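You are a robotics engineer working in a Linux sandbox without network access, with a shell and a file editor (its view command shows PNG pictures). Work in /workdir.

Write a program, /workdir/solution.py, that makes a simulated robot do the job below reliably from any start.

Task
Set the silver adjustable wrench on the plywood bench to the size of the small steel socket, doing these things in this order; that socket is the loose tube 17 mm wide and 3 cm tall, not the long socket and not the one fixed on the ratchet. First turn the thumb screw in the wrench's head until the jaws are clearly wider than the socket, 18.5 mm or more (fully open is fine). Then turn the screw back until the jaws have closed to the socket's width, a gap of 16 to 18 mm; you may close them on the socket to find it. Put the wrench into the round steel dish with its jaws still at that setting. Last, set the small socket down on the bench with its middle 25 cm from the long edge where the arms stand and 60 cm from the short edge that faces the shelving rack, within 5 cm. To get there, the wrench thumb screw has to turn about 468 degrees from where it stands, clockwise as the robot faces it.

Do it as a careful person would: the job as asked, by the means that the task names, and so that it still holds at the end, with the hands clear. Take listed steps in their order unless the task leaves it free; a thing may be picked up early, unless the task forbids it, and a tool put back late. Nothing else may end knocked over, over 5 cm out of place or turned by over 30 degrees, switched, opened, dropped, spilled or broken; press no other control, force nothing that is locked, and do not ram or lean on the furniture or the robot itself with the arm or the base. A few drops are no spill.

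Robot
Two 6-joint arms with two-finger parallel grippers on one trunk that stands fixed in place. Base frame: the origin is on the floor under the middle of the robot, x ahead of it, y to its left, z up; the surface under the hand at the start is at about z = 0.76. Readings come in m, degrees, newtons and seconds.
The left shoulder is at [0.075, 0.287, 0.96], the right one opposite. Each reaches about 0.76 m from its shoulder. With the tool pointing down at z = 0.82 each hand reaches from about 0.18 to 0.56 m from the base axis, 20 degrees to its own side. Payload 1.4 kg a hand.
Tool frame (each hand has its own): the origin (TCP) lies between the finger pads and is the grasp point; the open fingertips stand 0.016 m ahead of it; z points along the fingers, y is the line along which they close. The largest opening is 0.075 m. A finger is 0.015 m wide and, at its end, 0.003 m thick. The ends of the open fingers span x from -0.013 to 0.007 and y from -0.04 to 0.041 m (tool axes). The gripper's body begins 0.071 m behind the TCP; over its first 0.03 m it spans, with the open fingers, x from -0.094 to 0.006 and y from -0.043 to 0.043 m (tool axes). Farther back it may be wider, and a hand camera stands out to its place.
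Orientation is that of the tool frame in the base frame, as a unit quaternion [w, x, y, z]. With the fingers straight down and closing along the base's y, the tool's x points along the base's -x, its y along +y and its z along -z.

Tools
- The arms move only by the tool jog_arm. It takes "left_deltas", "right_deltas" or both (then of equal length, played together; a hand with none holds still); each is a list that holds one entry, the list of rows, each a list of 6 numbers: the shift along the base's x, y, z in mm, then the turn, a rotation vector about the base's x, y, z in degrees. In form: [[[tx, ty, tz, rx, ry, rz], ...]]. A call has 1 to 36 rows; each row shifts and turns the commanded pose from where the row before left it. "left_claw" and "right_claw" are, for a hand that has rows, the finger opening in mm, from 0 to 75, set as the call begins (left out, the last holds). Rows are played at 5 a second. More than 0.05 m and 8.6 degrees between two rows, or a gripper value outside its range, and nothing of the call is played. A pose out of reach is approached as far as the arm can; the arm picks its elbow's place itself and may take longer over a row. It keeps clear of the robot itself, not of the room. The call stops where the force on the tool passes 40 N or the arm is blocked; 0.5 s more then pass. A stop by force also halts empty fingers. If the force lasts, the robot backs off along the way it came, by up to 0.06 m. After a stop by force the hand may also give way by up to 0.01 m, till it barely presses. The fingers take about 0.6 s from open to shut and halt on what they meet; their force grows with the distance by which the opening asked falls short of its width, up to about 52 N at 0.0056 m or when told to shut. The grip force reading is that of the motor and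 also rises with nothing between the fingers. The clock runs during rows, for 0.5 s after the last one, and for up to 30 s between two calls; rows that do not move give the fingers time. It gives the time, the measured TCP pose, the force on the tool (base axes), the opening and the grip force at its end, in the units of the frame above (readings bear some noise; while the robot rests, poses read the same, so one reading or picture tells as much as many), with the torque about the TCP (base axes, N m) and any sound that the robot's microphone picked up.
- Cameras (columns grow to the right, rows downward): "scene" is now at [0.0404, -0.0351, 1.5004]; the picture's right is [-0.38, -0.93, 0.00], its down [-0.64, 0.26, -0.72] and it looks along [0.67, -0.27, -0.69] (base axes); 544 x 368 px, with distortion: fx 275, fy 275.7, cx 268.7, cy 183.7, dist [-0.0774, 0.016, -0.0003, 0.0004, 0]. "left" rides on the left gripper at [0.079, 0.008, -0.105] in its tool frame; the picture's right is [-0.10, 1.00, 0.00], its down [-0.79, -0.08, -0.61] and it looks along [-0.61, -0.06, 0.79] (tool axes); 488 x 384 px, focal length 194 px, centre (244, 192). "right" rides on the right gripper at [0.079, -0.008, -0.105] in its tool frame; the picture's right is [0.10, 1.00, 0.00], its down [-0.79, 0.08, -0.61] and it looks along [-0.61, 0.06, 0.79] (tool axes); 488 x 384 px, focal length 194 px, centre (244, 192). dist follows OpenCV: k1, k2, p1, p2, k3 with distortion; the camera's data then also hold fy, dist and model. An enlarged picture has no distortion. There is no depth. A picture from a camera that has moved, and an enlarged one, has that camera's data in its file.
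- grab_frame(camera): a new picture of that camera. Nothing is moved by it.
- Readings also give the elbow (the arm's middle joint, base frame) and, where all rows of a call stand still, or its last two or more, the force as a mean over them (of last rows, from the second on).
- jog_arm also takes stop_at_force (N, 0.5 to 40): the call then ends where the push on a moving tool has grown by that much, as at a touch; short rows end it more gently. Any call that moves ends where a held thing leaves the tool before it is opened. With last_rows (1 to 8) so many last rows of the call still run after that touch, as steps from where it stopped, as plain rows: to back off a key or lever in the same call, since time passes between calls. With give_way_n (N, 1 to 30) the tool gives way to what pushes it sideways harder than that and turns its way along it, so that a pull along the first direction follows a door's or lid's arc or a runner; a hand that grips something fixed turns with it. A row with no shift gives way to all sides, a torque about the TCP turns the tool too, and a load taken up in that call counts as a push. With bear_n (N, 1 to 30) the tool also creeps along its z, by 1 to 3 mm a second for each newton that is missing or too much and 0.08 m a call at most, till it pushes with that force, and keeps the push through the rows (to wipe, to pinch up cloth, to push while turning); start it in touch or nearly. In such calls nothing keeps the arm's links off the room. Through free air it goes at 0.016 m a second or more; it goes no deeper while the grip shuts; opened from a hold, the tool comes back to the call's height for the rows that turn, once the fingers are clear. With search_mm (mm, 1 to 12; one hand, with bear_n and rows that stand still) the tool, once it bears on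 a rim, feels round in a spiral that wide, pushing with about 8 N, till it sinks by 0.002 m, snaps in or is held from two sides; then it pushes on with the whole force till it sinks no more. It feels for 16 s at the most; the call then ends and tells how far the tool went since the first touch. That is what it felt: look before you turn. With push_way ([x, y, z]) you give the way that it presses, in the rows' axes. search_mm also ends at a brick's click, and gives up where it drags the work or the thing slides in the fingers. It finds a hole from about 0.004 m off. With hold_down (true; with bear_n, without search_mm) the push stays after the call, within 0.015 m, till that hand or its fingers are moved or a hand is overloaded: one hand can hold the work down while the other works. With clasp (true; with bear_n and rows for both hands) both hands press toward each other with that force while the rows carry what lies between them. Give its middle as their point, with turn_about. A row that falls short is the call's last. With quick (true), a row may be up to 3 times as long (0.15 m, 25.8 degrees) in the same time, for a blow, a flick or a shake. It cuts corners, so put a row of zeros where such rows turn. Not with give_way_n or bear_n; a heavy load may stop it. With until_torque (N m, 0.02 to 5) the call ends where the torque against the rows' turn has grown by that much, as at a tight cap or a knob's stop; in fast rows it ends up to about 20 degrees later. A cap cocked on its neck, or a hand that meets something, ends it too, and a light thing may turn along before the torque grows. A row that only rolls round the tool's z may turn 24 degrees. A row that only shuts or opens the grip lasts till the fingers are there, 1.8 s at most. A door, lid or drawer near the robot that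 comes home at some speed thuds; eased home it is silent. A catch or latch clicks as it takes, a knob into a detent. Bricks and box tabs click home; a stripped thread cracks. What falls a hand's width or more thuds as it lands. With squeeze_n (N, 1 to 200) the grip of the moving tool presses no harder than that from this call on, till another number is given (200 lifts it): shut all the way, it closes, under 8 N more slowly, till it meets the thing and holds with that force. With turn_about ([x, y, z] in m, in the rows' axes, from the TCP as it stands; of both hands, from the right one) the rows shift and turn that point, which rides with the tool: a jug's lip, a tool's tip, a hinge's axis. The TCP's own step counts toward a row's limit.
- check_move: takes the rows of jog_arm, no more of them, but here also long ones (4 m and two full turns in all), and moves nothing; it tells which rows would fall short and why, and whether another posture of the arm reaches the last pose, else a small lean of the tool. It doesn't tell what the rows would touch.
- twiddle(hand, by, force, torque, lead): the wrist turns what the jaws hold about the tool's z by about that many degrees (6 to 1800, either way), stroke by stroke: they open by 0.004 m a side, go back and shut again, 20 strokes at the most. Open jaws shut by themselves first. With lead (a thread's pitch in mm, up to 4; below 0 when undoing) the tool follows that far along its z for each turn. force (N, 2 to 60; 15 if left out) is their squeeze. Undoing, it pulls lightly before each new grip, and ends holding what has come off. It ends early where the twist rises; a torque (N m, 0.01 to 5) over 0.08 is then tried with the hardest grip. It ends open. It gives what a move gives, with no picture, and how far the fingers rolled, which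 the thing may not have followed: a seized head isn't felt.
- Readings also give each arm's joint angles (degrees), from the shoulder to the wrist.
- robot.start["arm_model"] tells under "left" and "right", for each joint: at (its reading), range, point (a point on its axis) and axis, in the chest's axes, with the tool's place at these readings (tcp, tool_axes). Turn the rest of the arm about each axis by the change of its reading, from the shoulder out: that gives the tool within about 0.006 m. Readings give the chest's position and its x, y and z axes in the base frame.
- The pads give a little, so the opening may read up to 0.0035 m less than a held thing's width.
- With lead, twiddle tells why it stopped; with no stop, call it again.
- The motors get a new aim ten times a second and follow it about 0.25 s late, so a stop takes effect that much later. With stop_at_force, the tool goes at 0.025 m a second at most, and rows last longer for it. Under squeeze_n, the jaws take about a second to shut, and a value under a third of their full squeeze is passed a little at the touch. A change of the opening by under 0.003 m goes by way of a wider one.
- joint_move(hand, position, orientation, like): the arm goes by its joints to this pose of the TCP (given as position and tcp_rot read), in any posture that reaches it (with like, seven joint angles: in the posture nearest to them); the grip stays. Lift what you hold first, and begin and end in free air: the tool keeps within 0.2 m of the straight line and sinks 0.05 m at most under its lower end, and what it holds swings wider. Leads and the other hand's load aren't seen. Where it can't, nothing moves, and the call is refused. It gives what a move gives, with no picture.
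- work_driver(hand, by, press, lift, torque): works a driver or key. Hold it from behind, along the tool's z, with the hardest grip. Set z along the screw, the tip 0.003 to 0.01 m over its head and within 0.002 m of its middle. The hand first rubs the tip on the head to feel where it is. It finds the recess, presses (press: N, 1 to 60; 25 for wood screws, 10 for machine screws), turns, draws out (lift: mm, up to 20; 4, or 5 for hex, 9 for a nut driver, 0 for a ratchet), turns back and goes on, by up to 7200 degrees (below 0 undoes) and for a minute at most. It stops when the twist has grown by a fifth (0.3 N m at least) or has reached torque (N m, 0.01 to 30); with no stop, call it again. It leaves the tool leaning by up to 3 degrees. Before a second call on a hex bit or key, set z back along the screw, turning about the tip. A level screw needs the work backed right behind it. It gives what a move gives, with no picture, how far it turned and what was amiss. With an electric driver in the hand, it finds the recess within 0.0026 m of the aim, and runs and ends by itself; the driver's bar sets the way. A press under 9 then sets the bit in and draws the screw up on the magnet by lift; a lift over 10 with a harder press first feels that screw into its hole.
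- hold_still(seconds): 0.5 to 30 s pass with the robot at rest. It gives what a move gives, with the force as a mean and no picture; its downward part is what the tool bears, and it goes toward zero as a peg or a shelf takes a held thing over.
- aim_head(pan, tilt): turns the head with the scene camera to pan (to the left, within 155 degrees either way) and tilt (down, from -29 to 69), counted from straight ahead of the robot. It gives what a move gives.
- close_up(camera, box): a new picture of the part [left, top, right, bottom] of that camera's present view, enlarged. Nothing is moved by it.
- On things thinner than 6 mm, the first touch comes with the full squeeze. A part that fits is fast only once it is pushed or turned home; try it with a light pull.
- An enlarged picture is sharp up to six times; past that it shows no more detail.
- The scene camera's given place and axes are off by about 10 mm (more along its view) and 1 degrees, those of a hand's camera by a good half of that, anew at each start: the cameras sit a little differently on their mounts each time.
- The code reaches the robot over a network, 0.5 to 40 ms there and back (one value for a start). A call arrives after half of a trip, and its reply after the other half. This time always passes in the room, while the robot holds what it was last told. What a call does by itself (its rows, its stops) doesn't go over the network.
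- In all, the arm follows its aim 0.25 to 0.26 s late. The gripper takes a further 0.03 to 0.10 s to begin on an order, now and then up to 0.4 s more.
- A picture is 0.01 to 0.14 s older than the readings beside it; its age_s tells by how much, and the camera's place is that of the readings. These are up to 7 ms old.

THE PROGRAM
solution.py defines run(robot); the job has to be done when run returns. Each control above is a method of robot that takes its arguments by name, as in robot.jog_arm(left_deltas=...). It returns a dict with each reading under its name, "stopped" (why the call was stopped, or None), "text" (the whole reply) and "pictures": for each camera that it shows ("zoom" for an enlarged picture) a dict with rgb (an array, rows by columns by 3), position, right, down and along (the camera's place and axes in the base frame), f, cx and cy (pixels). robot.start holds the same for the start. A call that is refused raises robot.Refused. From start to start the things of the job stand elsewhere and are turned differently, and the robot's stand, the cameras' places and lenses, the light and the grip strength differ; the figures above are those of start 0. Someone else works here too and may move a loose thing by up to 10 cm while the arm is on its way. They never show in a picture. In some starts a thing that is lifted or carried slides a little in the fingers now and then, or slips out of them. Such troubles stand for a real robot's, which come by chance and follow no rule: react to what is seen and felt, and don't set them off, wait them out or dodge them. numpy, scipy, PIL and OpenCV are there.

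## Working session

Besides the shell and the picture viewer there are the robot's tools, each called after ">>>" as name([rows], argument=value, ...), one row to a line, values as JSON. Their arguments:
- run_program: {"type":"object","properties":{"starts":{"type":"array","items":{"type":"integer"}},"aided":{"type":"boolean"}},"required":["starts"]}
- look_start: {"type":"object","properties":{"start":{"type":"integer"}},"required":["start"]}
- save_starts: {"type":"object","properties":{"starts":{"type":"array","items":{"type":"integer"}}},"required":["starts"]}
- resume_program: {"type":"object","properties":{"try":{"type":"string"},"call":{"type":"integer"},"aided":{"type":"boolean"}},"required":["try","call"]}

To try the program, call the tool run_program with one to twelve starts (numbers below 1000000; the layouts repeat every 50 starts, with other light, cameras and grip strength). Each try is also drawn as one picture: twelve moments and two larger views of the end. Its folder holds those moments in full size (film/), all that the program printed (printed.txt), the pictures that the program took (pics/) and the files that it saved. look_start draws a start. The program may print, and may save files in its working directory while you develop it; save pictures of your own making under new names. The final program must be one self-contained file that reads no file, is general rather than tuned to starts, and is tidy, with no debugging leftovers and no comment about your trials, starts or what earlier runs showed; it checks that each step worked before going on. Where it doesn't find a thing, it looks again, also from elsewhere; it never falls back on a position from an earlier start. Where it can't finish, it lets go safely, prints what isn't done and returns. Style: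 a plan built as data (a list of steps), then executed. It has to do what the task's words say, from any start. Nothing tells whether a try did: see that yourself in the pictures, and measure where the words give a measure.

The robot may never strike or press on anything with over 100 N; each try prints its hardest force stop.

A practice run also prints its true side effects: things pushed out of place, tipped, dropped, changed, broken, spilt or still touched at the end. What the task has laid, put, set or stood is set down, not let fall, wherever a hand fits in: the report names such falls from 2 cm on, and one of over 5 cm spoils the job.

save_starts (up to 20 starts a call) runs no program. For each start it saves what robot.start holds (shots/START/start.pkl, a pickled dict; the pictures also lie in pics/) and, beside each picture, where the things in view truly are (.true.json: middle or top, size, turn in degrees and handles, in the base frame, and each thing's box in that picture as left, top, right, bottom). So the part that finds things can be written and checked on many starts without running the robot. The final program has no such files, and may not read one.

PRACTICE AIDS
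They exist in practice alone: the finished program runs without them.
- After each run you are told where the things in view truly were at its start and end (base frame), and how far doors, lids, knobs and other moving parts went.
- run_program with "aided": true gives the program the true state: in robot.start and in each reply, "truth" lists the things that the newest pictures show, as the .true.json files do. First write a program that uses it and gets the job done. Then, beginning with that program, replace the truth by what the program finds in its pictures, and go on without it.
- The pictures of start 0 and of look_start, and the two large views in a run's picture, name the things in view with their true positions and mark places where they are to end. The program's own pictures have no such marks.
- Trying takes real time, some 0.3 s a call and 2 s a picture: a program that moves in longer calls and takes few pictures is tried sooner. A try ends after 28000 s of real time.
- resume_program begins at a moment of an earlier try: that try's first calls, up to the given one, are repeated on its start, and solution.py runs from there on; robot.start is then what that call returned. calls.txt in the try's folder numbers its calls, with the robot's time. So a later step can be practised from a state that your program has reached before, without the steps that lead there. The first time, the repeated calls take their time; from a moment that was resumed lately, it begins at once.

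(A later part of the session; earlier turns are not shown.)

View /workdir/runs/036_start823/film.png

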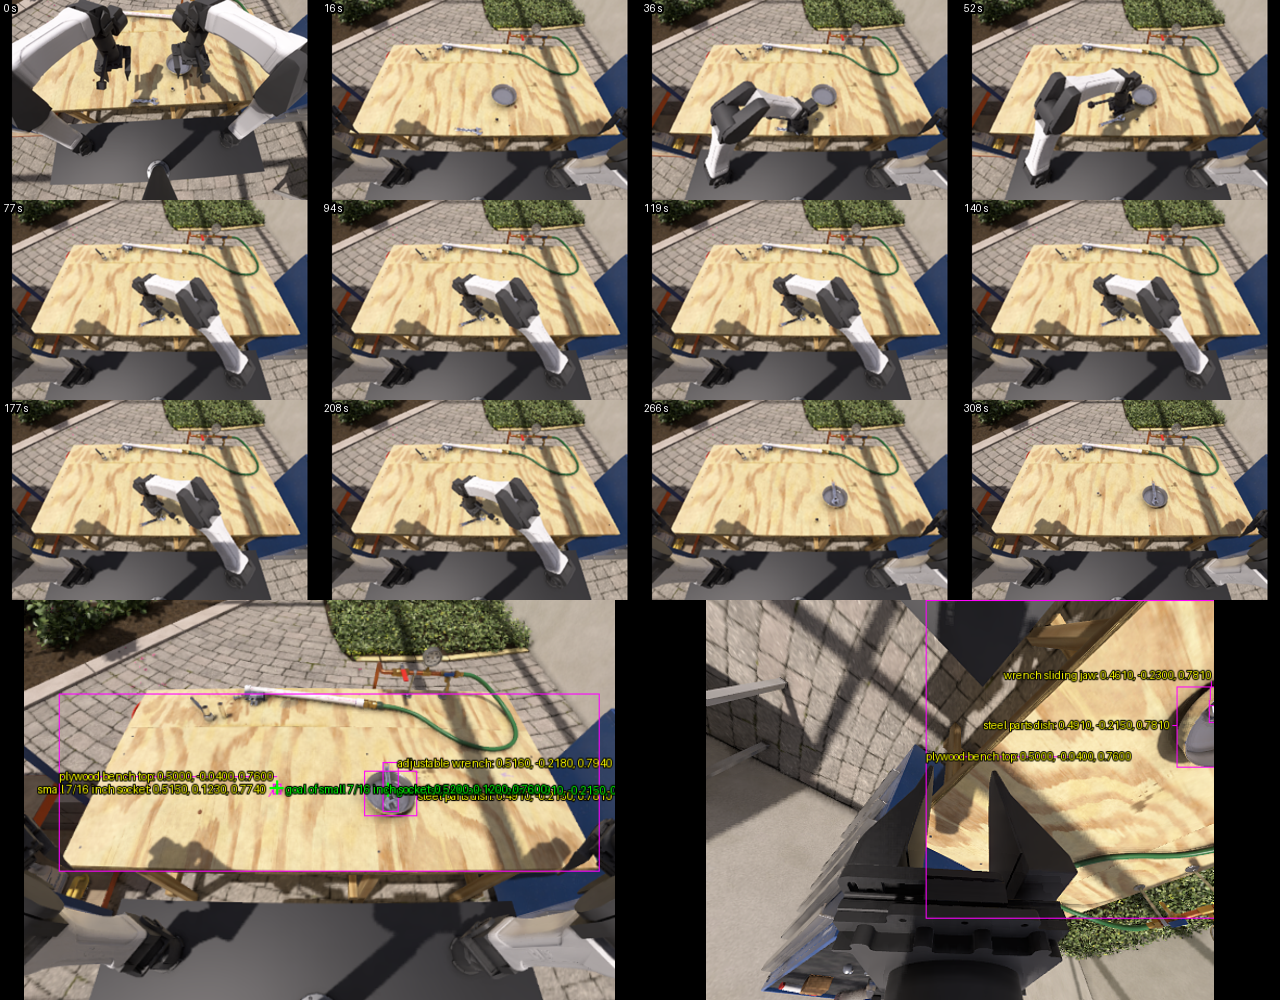

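View /workdir/runs/036_start801/film.png

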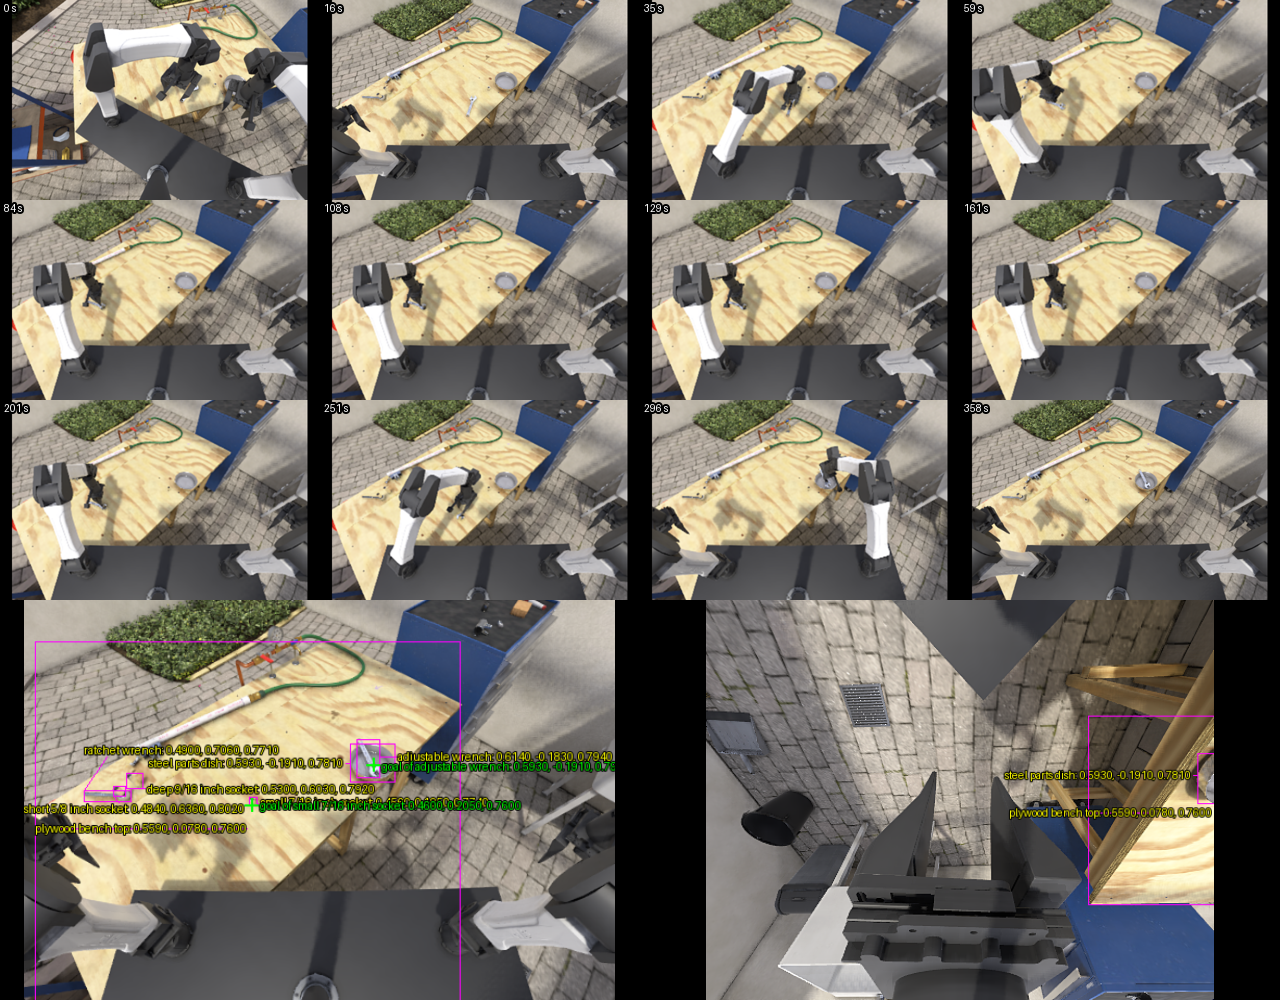

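```bash
cd /workdir; for d in runs/036_*; do echo "$d: $(cat $d/printed.txt | tr '\n' '|')"; done; ls runs/036_start823; head -c 1500 runs/036_start823/calls.txt; echo; grep -nE "open\(|pickle|truth|import |dbg|start [0-9]" solution.py; python -m pyflakes solution.py 2>&1 | head
```

```text
runs/036_start801: Done.|
runs/036_start804: Done.|
runs/036_start805: Done.|
runs/036_start807: Done.|
runs/036_start811: Done.|
runs/036_start816: Done.|
runs/036_start820: Done.|
runs/036_start823: Done.|
runs/036_start825: Done.|
runs/036_start835: Done.|
runs/036_start844: Done.|
runs/036_start847: Done.|
calls.txt
film
film.png
pics
printed.txt
solution.py
1 0.8 s jog_arm
2 2.5 s jog_arm
3 2.5 s close_up
4 3.4 s jog_arm
5 5.1 s jog_arm
6 5.2 s close_up
7 6.0 s jog_arm
8 9.9 s jog_arm
9 10.7 s jog_arm
10 14.6 s jog_arm
11 15.7 s aim_head
12 15.8 s grab_frame
13 15.8 s close_up
14 24.5 s jog_arm
15 24.5 s close_up
16 26.4 s jog_arm
17 27.2 s jog_arm
18 27.2 s close_up
19 28.3 s jog_arm
20 29.1 s jog_arm
21 29.8 s jog_arm
22 30.6 s jog_arm
23 31.3 s jog_arm
24 32.0 s jog_arm
25 33.7 s jog_arm
26 34.5 s jog_arm
27 36.2 s jog_arm
28 38.5 s jog_arm
29 39.3 s jog_arm
30 41.2 s jog_arm
31 41.2 s close_up
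32 42.1 s jog_arm
33 42.8 s jog_arm
34 43.5 s jog_arm
35 44.2 s jog_arm
36 45.0 s jog_arm
37 45.7 s jog_arm
38 46.4 s jog_arm
39 47.1 s jog_arm
40 49.3 s jog_arm
41 51.0 s jog_arm
42 52.4 s jog_arm
43 58.7 s jog_arm
44 58.7 s close_up
45 65.3 s jog_arm
46 65.3 s close_up
47 67.0 s jog_arm
48 67.7 s jog_arm
49 67.7 s close_up
50 69.0 s jog_arm
51 69.7 s jog_arm
52 70.4 s jog_arm
53 71.2 s jog_arm
54 71.9 s jog_arm
55 72.6 s jog_arm
56 72.6 s close_up
57 75.1 s jog_arm
58 75.1 s close_up
59 77.1 s jog_arm
60 77.1 s close_up
61 78.1 s jog_arm
62 79.5 s jog_arm
63 80.6 s jog_arm
64 82.7 s jog_arm
65 82.7 s close_up
66 83.6 s jog_arm
67 84.3 s jog_arm
68 85.4 s jog_arm
69 86.8 s jog_arm
70 87.7 s jog_arm
71 88.6 s jog_arm
72 89.8 s jog_arm
73 91.9 s jog_arm
74 91.9 s close_up
75 92.8 s jog_arm
76 93.7 s jog_arm
77 95.2 s jog_arm
78 96.1 s jog_arm
79 97.2 s jog_arm
80 98.5 s jog_arm
81 100.6 s jog_arm
82 100.6 s close_up
83 101.9 s jog_arm
8
7:from collections import namedtuple
9:import cv2
10:import numpy as np
11:from scipy.spatial.transform import Rotation
python3.13: No module named pyflakes
```

```bash
cd /workdir; ls runs/036_start823/pics | grep png | tr '\n' ' '; echo; ls runs/036_start823/film; grep -nE "close_up|grab_frame" runs/036_start823/calls.txt | tail -32 | tr '\n' ';'; cat dev/mont.py | head -30
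```

```text
000_left.png 000_right.png 000_scene.png 003_zoom.png 007_zoom.png 015_scene.png 016_zoom.png 019_zoom.png 022_zoom.png 038_zoom.png 054_zoom.png 057_zoom.png 060_zoom.png 068_zoom.png 070_zoom.png 073_zoom.png 079_zoom.png 089_zoom.png 099_zoom.png 107_zoom.png 116_zoom.png 126_zoom.png 133_zoom.png 139_zoom.png 146_zoom.png 157_zoom.png 160_zoom.png 167_zoom.png 170_zoom.png 172_zoom.png 180_zoom.png 186_zoom.png 193_zoom.png 195_zoom.png 206_zoom.png 215_zoom.png 218_zoom.png 222_zoom.png 224_zoom.png 239_zoom.png 255_zoom.png 256_zoom.png 257_zoom.png 258_zoom.png 259_zoom.png 260_zoom.png 262_zoom.png 265_zoom.png 266_zoom.png 268_zoom.png 274_zoom.png 281_zoom.png 295_zoom.png 296_zoom.png 297_zoom.png 
00_0s.png
01_16s.png
02_36s.png
03_52s.png
04_77s.png
05_94s.png
06_119s.png
07_140s.png
08_177s.png
09_208s.png
10_266s.png
11_308s.png
117:117 139.3 s close_up;123:123 145.5 s close_up;133:133 154.9 s close_up;135:135 156.9 s close_up;142:142 164.2 s close_up;144:144 166.3 s close_up;146:146 168.3 s close_up;153:153 176.6 s close_up;159:159 183.4 s close_up;165:165 190.3 s close_up;167:167 192.4 s close_up;177:177 201.8 s close_up;185:185 209.8 s close_up;188:188 217.4 s close_up;191:191 227.3 s close_up;193:193 229.1 s close_up;207:207 248.6 s close_up;221:221 265.9 s close_up;222:222 266.0 s close_up;223:223 266.1 s close_up;224:224 266.2 s close_up;225:225 266.3 s close_up;226:226 266.4 s close_up;228:228 273.5 s close_up;231:231 275.7 s close_up;232:232 275.7 s close_up;234:234 276.7 s close_up;239:239 280.5 s close_up;246:246 291.6 s close_up;259:259 307.6 s close_up;260:260 307.6 s close_up;261:261 307.7 s close_up;import sys,cv2,numpy as np
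def mont(ims,cols,out,sc=1):
    h=max(i.shape[0] for i in ims);w=max(i.shape[1] for i in ims)
    rows=(len(ims)+cols-1)//cols
    M=np.zeros((rows*h,cols*w,3),np.uint8)
    for k,i in enumerate(ims):
        if i.ndim==2: i=cv2.cvtColor(i,cv2.COLOR_GRAY2BGR)
        M[k//cols*h:k//cols*h+i.shape[0],k%cols*w:k%cols*w+i.shape[1]]=i
    if sc!=1: M=cv2.resize(M,None,fx=sc,fy=sc,interpolation=cv2.INTER_AREA if sc<1 else cv2.INTER_CUBIC)
    cv2.imwrite(out,M)
if __name__=='__main__':
    out=sys.argv[1];cols=int(sys.argv[2]);sc=float(sys.argv[3])
    mont([cv2.imread(f) for f in sys.argv[4:]],cols,out,sc)
```

>>> run_program(starts=[900,902,903,906,908,909,910,912,913,914,915,917])

```text
start 900: the program ran to its end; ended at 375 s after 333 calls; force stops 0; side effects: none; picture: runs/037_start900/film.png
truly, at the start (base frame, m): adjustable wrench middle [0.545, 0.012, 0.765], turned -82.0 degrees; steel parts dish middle [0.634, -0.208, 0.781], turned 155.0 degrees; small 7/16 inch socket middle [0.479, -0.196, 0.774], turned -81.0 degrees; plywood bench top top [0.55, 0.01, 0.76], turned -90.0 degrees; wrench sliding jaw middle [0.565, -0.043, 0.766], slid to 0.0157 (shut 0.0, open 0.022)
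truly, at the end (base frame, m): adjustable wrench middle [0.657, -0.202, 0.794], turned -159.0 degrees; steel parts dish middle [0.634, -0.208, 0.781], turned 155.0 degrees; small 7/16 inch socket middle [0.575, 0.168, 0.774], turned -141.0 degrees; plywood bench top top [0.55, 0.01, 0.76], turned -90.0 degrees
truly, parts that move: wrench sliding jaw slides from 0 (shut) to 22 (open) mm: 15.7 at the start, 15.6 to 20.2 on the way, 17.1 at the end; wrench thumb screw turns from 0 (shut) to 2276 (open) degrees: 1657.1 at the start, 1657.1 to 2135.6 on the way, 1807 at the end; hose connector release collar slides from 0 (shut) to 4 (open) mm: -0 at the start, -0 to -0 on the way, -0 at the end; red supply valve lever turns from 0 (shut) to 90 (open) degrees: 0 at the start, 0 to 0 on the way, 0 at the end; blue bleed cock turns from 0 (shut) to 90 (open) degrees: 0 at the start, 0 to 0 on the way, 0 at the end; ratchet square drive turns from 0 (shut) to 360 (open) degrees: -0 at the start, -0 to -0 on the way, -0 at the end; pipe repair clamp sprung half turns from 0 (shut) to 60 (open) degrees: 16.4 at the start, 16.4 to 16.4 on the way, 16.4 at the end
Done.

start 902: the program ran to its end; ended at 301 s after 257 calls; force stops 0; side effects: none; picture: runs/037_start902/film.png
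truly, at the start (base frame, m): adjustable wrench middle [0.428, 0.102, 0.765], turned -67.0 degrees; steel parts dish middle [0.556, -0.135, 0.781], turned -144.0 degrees; small 7/16 inch socket middle [0.372, -0.047, 0.774], turned 49.0 degrees; plywood bench top top [0.55, 0.06, 0.76], turned -90.0 degrees; wrench sliding jaw middle [0.461, 0.054, 0.766], slid to 0.0157 (shut 0.0, open 0.022)
truly, at the end (base frame, m): adjustable wrench middle [0.581, -0.131, 0.794], turned -162.0 degrees; steel parts dish middle [0.556, -0.135, 0.781], turned -144.0 degrees; small 7/16 inch socket middle [0.552, 0.232, 0.774], turned 50.0 degrees; plywood bench top top [0.55, 0.06, 0.76], turned -90.0 degrees
truly, parts that move: wrench sliding jaw slides from 0 (shut) to 22 (open) mm: 15.7 at the start, 15.6 to 20.2 on the way, 17.4 at the end; wrench thumb screw turns from 0 (shut) to 2276 (open) degrees: 1657.1 at the start, 1657.1 to 2140 on the way, 1841.9 at the end; hose connector release collar slides from 0 (shut) to 4 (open) mm: -0 at the start, -0 to -0 on the way, -0 at the end; red supply valve lever turns from 0 (shut) to 90 (open) degrees: 0 at the start, 0 to 0 on the way, 0 at the end
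Done.

start 903: the program ran to its end; ended at 435 s after 394 calls; force stops 0; side effects: none; picture: runs/037_start903/film.png
truly, at the start (base frame, m): adjustable wrench middle [0.517, 0.086, 0.765], turned -134.0 degrees; steel parts dish middle [0.624, -0.176, 0.781], turned 150.0 degrees; small 7/16 inch socket middle [0.482, -0.144, 0.774], turned -88.0 degrees; plywood bench top top [0.55, 0.06, 0.76], turned -90.0 degrees; wrench sliding jaw middle [0.485, 0.037, 0.766], slid to 0.0157 (shut 0.0, open 0.022)
truly, at the end (base frame, m): adjustable wrench middle [0.658, -0.169, 0.796], turned -163.0 degrees; steel parts dish middle [0.624, -0.176, 0.781], turned 150.0 degrees; small 7/16 inch socket middle [0.554, 0.21, 0.774], turned -49.0 degrees; plywood bench top top [0.55, 0.06, 0.76], turned -90.0 degrees
truly, parts that move: wrench sliding jaw slides from 0 (shut) to 22 (open) mm: 15.7 at the start, 15.6 to 20.4 on the way, 16.9 at the end; wrench thumb screw turns from 0 (shut) to 2276 (open) degrees: 1657.1 at the start, 1657 to 2154.9 on the way, 1785.6 at the end; hose connector release collar slides from 0 (shut) to 4 (open) mm: -0 at the start, -0 to -0 on the way, -0 at the end; red supply valve lever turns from 0 (shut) to 90 (open) degrees: 0 at the start, 0 to 0 on the way, 0 at the end; blue bleed cock turns from 0 (shut) to 90 (open) degrees: 0 at the start, 0 to 0 on the way, 0 at the end
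Done.

start 906: the program ran to its end; ended at 294 s after 253 calls; force stops 0; side effects: none; picture: runs/037_start906/film.png
truly, at the start (base frame, m): adjustable wrench middle [0.554, 0.152, 0.765], turned -74.0 degrees; steel parts dish middle [0.524, -0.166, 0.781], turned -174.0 degrees; small 7/16 inch socket middle [0.449, -0.019, 0.774], turned -79.0 degrees; plywood bench top top [0.55, 0.06, 0.76], turned -90.0 degrees
truly, at the end (base frame, m): adjustable wrench middle [0.541, -0.168, 0.793], turned 179.0 degrees; steel parts dish middle [0.524, -0.166, 0.781], turned -174.0 degrees; small 7/16 inch socket middle [0.563, 0.231, 0.774], turned -79.0 degrees; plywood bench top top [0.55, 0.06, 0.76], turned -90.0 degrees
truly, parts that move: wrench thumb screw turns from 0 (shut) to 2276 (open) degrees: 1657.1 at the start, 1657 to 2136.3 on the way, 1783.9 at the end; wrench sliding jaw slides from 0 (shut) to 22 (open) mm: 15.7 at the start, 15.6 to 20.2 on the way, 16.8 at the end; hose connector release collar slides from 0 (shut) to 4 (open) mm: -0 at the start, -0 to -0 on the way, -0 at the end; ratchet square drive turns from 0 (shut) to 360 (open) degrees: -0 at the start, -0 to -0 on the way, -0 at the end; pipe repair clamp sprung half turns from 0 (shut) to 60 (open) degrees: 16.4 at the start, 16.4 to 16.4 on the way, 16.4 at the end
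Done.

start 908: the program ran to its end; ended at 294 s after 263 calls; force stops 0; side effects: none; picture: runs/037_start908/film.png
truly, at the start (base frame, m): adjustable wrench middle [0.393, -0.025, 0.765], turned -56.0 degrees; steel parts dish middle [0.394, -0.254, 0.781], turned 118.0 degrees; small 7/16 inch socket middle [0.479, -0.037, 0.774], turned -39.0 degrees; plywood bench top top [0.45, 0.01, 0.76], turned -90.0 degrees; wrench sliding jaw middle [0.434, -0.066, 0.766], slid to 0.0157 (shut 0.0, open 0.022)
truly, at the end (base frame, m): wrench thumb screw middle [0.378, -0.254, 0.785], turned to 1798.4 degrees (shut 0.0, open 2276.0); adjustable wrench middle [0.416, -0.256, 0.794], turned 176.0 degrees; steel parts dish middle [0.394, -0.254, 0.781], turned 118.0 degrees; small 7/16 inch socket middle [0.466, 0.166, 0.774], turned -40.0 degrees; plywood bench top top [0.45, 0.01, 0.76], turned -90.0 degrees; wrench sliding jaw middle [0.36, -0.265, 0.781], slid to 0.017 (shut 0.0, open 0.022)
truly, parts that move: wrench sliding jaw slides from 0 (shut) to 22 (open) mm: 15.7 at the start, 15.6 to 20 on the way, 17 at the end; wrench thumb screw turns from 0 (shut) to 2276 (open) degrees: 1657.1 at the start, 1657 to 2122 on the way, 1798.4 at the end; hose connector release collar slides from 0 (shut) to 4 (open) mm: -0 at the start, -0 to -0 on the way, -0 at the end; ratchet square drive turns from 0 (shut) to 360 (open) degrees: -0 at the start, -0 to -0 on the way, -0 at the end; pipe repair clamp sprung half turns from 0 (shut) to 60 (open) degrees: 16.4 at the start, 16.4 to 16.4 on the way, 16.4 at the end
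Done.

start 909: the program ran to its end; ended at 375 s after 323 calls; force stops 0; side effects: none; picture: runs/037_start909/film.png
truly, at the start (base frame, m): adjustable wrench middle [0.586, 0.056, 0.765], turned -85.0 degrees; steel parts dish middle [0.632, -0.227, 0.781], turned -115.0 degrees; small 7/16 inch socket middle [0.383, -0.165, 0.774], turned -73.0 degrees; plywood bench top top [0.55, 0.01, 0.76], turned -90.0 degrees
truly, at the end (base frame, m): adjustable wrench middle [0.646, -0.208, 0.794], turned -129.0 degrees; steel parts dish middle [0.632, -0.227, 0.781], turned -115.0 degrees; small 7/16 inch socket middle [0.558, 0.183, 0.774], turned 6.0 degrees; plywood bench top top [0.55, 0.01, 0.76], turned -90.0 degrees
truly, parts that move: wrench thumb screw turns from 0 (shut) to 2276 (open) degrees: 1657.1 at the start, 1657 to 2104.1 on the way, 1783.3 at the end; wrench sliding jaw slides from 0 (shut) to 22 (open) mm: 15.7 at the start, 15.6 to 19.9 on the way, 16.8 at the end; hose connector release collar slides from 0 (shut) to 4 (open) mm: -0 at the start, -0 to -0 on the way, -0 at the end; red supply valve lever turns from 0 (shut) to 90 (open) degrees: 0 at the start, 0 to 0 on the way, 0 at the end; blue bleed cock turns from 0 (shut) to 90 (open) degrees: 0 at the start, 0 to 0 on the way, 0 at the end
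Setback while trying to open the jaws: the place is out of the left arm's reach
Setback while trying to open the jaws: the place is out of the left arm's reach
Done.

start 910: the program ran to its end; ended at 415 s after 367 calls; force stops 0; side effects: none; picture: runs/037_start910/film.png
truly, at the start (base frame, m): adjustable wrench middle [0.455, -0.022, 0.765], turned -137.0 degrees; steel parts dish middle [0.577, -0.229, 0.781], turned -78.0 degrees; small 7/16 inch socket middle [0.358, -0.165, 0.774], turned -146.0 degrees; plywood bench top top [0.55, -0.04, 0.76], turned -90.0 degrees; wrench sliding jaw middle [0.421, -0.07, 0.766], slid to 0.0157 (shut 0.0, open 0.022)
truly, at the end (base frame, m): wrench thumb screw middle [0.565, -0.237, 0.785], turned to 1786.6 degrees (shut 0.0, open 2276.0); adjustable wrench middle [0.6, -0.224, 0.794], turned -162.0 degrees; steel parts dish middle [0.577, -0.229, 0.781], turned -78.0 degrees; small 7/16 inch socket middle [0.571, 0.115, 0.774], turned -132.0 degrees; plywood bench top top [0.55, -0.04, 0.76], turned -90.0 degrees
truly, parts that move: wrench sliding jaw slides from 0 (shut) to 22 (open) mm: 15.7 at the start, 15.6 to 20.2 on the way, 16.9 at the end; wrench thumb screw turns from 0 (shut) to 2276 (open) degrees: 1657.1 at the start, 1657 to 2142.1 on the way, 1786.6 at the end; hose connector release collar slides from 0 (shut) to 4 (open) mm: -0 at the start, -0 to -0 on the way, -0 at the end; red supply valve lever turns from 0 (shut) to 90 (open) degrees: 0 at the start, 0 to 0 on the way, 0 at the end; pipe repair clamp sprung half turns from 0 (shut) to 60 (open) degrees: 16.4 at the start, 16.4 to 16.4 on the way, 16.4 at the end
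Setback while trying to set the socket down at its place: the place is out of the left arm's reach
Done.

start 912: the program ran to its end; ended at 296 s after 263 calls; force stops 0; side effects: none; picture: runs/037_start912/film.png
truly, at the start (base frame, m): adjustable wrench middle [0.441, 0.134, 0.765], turned -103.0 degrees; steel parts dish middle [0.409, -0.121, 0.781], turned 92.0 degrees; small 7/16 inch socket middle [0.353, 0.033, 0.774], turned -130.0 degrees; plywood bench top top [0.5, 0.06, 0.76], turned -90.0 degrees; wrench sliding jaw middle [0.439, 0.076, 0.766], slid to 0.0157 (shut 0.0, open 0.022)
truly, at the end (base frame, m): adjustable wrench middle [0.423, -0.137, 0.794], turned 131.0 degrees; steel parts dish middle [0.409, -0.121, 0.781], turned 92.0 degrees; small 7/16 inch socket middle [0.519, 0.218, 0.774], turned -69.0 degrees; plywood bench top top [0.5, 0.06, 0.76], turned -90.0 degrees
truly, parts that move: wrench sliding jaw slides from 0 (shut) to 22 (open) mm: 15.7 at the start, 15.6 to 20.3 on the way, 16.7 at the end; wrench thumb screw turns from 0 (shut) to 2276 (open) degrees: 1657.1 at the start, 1657.1 to 2146.3 on the way, 1767.1 at the end; pipe repair clamp sprung half turns from 0 (shut) to 60 (open) degrees: 16.4 at the start, 16.4 to 16.4 on the way, 16.4 at the end
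Done.

start 913: the program ran to its end; ended at 307 s after 274 calls; force stops 0; side effects: none; picture: runs/037_start913/film.png
truly, at the start (base frame, m): adjustable wrench middle [0.413, 0.007, 0.765], turned -74.0 degrees; steel parts dish middle [0.451, -0.278, 0.781], turned -118.0 degrees; small 7/16 inch socket middle [0.241, -0.075, 0.774], turned -144.0 degrees; plywood bench top top [0.45, -0.04, 0.76], turned -90.0 degrees
truly, at the end (base frame, m): wrench thumb screw middle [0.439, -0.281, 0.786], turned to 1800.8 degrees (shut 0.0, open 2276.0); adjustable wrench middle [0.476, -0.282, 0.795], turned 177.0 degrees; steel parts dish middle [0.451, -0.278, 0.781], turned -118.0 degrees; small 7/16 inch socket middle [0.462, 0.118, 0.774], turned -146.0 degrees; plywood bench top top [0.45, -0.04, 0.76], turned -90.0 degrees; wrench sliding jaw middle [0.421, -0.292, 0.781], slid to 0.017 (shut 0.0, open 0.022)
truly, parts that move: wrench thumb screw turns from 0 (shut) to 2276 (open) degrees: 1657.1 at the start, 1657 to 2128.1 on the way, 1800.8 at the end; wrench sliding jaw slides from 0 (shut) to 22 (open) mm: 15.7 at the start, 15.6 to 20.1 on the way, 17 at the end; hose connector release collar slides from 0 (shut) to 4 (open) mm: -0 at the start, -0 to -0 on the way, -0 at the end; red supply valve lever turns from 0 (shut) to 90 (open) degrees: 0 at the start, 0 to 0 on the way, 0 at the end; ratchet square drive turns from 0 (shut) to 360 (open) degrees: -0 at the start, -0 to -0 on the way, -0 at the end
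Done.

start 914: the program ran to its end; ended at 303 s after 272 calls; force stops 0; side effects: none; picture: runs/037_start914/film.png
truly, at the start (base frame, m): adjustable wrench middle [0.432, 0.031, 0.765], turned -69.0 degrees; steel parts dish middle [0.415, -0.189, 0.781], turned 99.0 degrees; small 7/16 inch socket middle [0.304, 0.011, 0.774], turned 58.0 degrees; plywood bench top top [0.45, 0.01, 0.76], turned -90.0 degrees
truly, at the end (base frame, m): wrench thumb screw middle [0.4, -0.19, 0.785], turned to 1814.1 degrees (shut 0.0, open 2276.0); adjustable wrench middle [0.438, -0.19, 0.794], turned 179.0 degrees; steel parts dish middle [0.415, -0.189, 0.781], turned 99.0 degrees; small 7/16 inch socket middle [0.467, 0.163, 0.774], turned 59.0 degrees; plywood bench top top [0.45, 0.01, 0.76], turned -90.0 degrees; wrench sliding jaw middle [0.383, -0.201, 0.781], slid to 0.0171 (shut 0.0, open 0.022)
truly, parts that move: wrench thumb screw turns from 0 (shut) to 2276 (open) degrees: 1657.1 at the start, 1657.1 to 2142.7 on the way, 1814.1 at the end; wrench sliding jaw slides from 0 (shut) to 22 (open) mm: 15.7 at the start, 15.7 to 20.2 on the way, 17.1 at the end; hose connector release collar slides from 0 (shut) to 4 (open) mm: -0 at the start, -0 to -0 on the way, -0 at the end; red supply valve lever turns from 0 (shut) to 90 (open) degrees: 0 at the start, 0 to 0 on the way, 0 at the end; blue bleed cock turns from 0 (shut) to 90 (open) degrees: 0 at the start, 0 to 0 on the way, 0 at the end; ratchet square drive turns from 0 (shut) to 360 (open) degrees: -0 at the start, -0 to -0 on the way, -0 at the end
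Done.

start 915: the program ran to its end; ended at 298 s after 266 calls; force stops 0; side effects: none; picture: runs/037_start915/film.png
truly, at the start (base frame, m): wrench thumb screw middle [0.384, -0.069, 0.765], turned to 1657.1 degrees (shut 0.0, open 2276.0); adjustable wrench middle [0.367, -0.034, 0.765], turned -65.0 degrees; steel parts dish middle [0.444, -0.256, 0.781], turned -55.0 degrees; small 7/16 inch socket middle [0.553, -0.105, 0.774], turned -147.0 degrees; plywood bench top top [0.5, 0.01, 0.76], turned -90.0 degrees; wrench sliding jaw middle [0.402, -0.081, 0.766], slid to 0.0157 (shut 0.0, open 0.022)
truly, at the end (base frame, m): wrench thumb screw middle [0.428, -0.26, 0.785], turned to 1773.7 degrees (shut 0.0, open 2276.0); adjustable wrench middle [0.466, -0.259, 0.794], turned -180.0 degrees; steel parts dish middle [0.444, -0.256, 0.781], turned -55.0 degrees; small 7/16 inch socket middle [0.51, 0.17, 0.774], turned -133.0 degrees; plywood bench top top [0.5, 0.01, 0.76], turned -90.0 degrees; wrench sliding jaw middle [0.411, -0.271, 0.781], slid to 0.0168 (shut 0.0, open 0.022)
truly, parts that move: wrench thumb screw turns from 0 (shut) to 2276 (open) degrees: 1657.1 at the start, 1657.1 to 2117.9 on the way, 1773.7 at the end; wrench sliding jaw slides from 0 (shut) to 22 (open) mm: 15.7 at the start, 15.7 to 20 on the way, 16.8 at the end; hose connector release collar slides from 0 (shut) to 4 (open) mm: -0 at the start, -0 to -0 on the way, -0 at the end; red supply valve lever turns from 0 (shut) to 90 (open) degrees: 0 at the start, 0 to 0 on the way, 0 at the end
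Done.

start 917: the program ran to its end; ended at 339 s after 297 calls; force stops 0; side effects: none; picture: runs/037_start917/film.png
truly, at the start (base frame, m): adjustable wrench middle [0.517, 0.14, 0.765], turned -69.0 degrees; steel parts dish middle [0.567, -0.141, 0.781], turned 97.0 degrees; small 7/16 inch socket middle [0.392, -0.019, 0.774], turned 146.0 degrees; plywood bench top top [0.5, 0.06, 0.76], turned -90.0 degrees
truly, at the end (base frame, m): wrench thumb screw middle [0.549, -0.145, 0.785], turned to 1816.8 degrees (shut 0.0, open 2276.0); adjustable wrench middle [0.585, -0.132, 0.794], turned -162.0 degrees; steel parts dish middle [0.567, -0.141, 0.781], turned 97.0 degrees; small 7/16 inch socket middle [0.511, 0.21, 0.774], turned -167.0 degrees; plywood bench top top [0.5, 0.06, 0.76], turned -90.0 degrees
truly, parts that move: wrench thumb screw turns from 0 (shut) to 2276 (open) degrees: 1657.1 at the start, 1657 to 2119.6 on the way, 1816.8 at the end; wrench sliding jaw slides from 0 (shut) to 22 (open) mm: 15.7 at the start, 15.6 to 20 on the way, 17.2 at the end; spare repair clamp sprung half turns from 0 (shut) to 60 (open) degrees: 16.4 at the start, 16.4 to 16.4 on the way, 16.4 at the end; hose connector release collar slides from 0 (shut) to 4 (open) mm: -0 at the start, -0 to -0 on the way, -0 at the end; red supply valve lever turns from 0 (shut) to 90 (open) degrees: 0 at the start, 0 to 0 on the way, 0 at the end
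Done.
```

```bash
cd /workdir; diff -q solution.py runs/037_start900/solution.py && echo "solution unchanged"; P=runs/036_start823/pics; python dev/mont.py dev/m.png 4 0.6 $P/016_zoom.png $P/054_zoom.png $P/057_zoom.png $P/218_zoom.png $P/222_zoom.png $P/224_zoom.png $P/239_zoom.png $P/255_zoom.png; sed -n 186,221p runs/036_start823/calls.txt | tr '\n' ';'
```

```text
solution unchanged
186 211.5 s jog_arm;187 217.4 s jog_arm;188 217.4 s close_up;189 226.4 s jog_arm;190 227.3 s jog_arm;191 227.3 s close_up;192 229.0 s jog_arm;193 229.1 s close_up;194 230.4 s jog_arm;195 231.1 s jog_arm;196 231.8 s jog_arm;197 232.6 s jog_arm;198 233.3 s jog_arm;199 234.0 s jog_arm;200 234.7 s jog_arm;201 236.5 s jog_arm;202 237.2 s jog_arm;203 238.9 s jog_arm;204 241.9 s jog_arm;205 242.8 s jog_arm;206 248.6 s jog_arm;207 248.6 s close_up;208 250.2 s jog_arm;209 250.9 s jog_arm;210 251.7 s jog_arm;211 252.4 s jog_arm;212 253.1 s jog_arm;213 253.8 s jog_arm;214 254.6 s jog_arm;215 255.3 s jog_arm;216 256.0 s jog_arm;217 258.6 s jog_arm;218 260.3 s jog_arm;219 261.2 s jog_arm;220 265.9 s jog_arm;221 265.9 s close_up;
```

View /workdir/dev/m.png

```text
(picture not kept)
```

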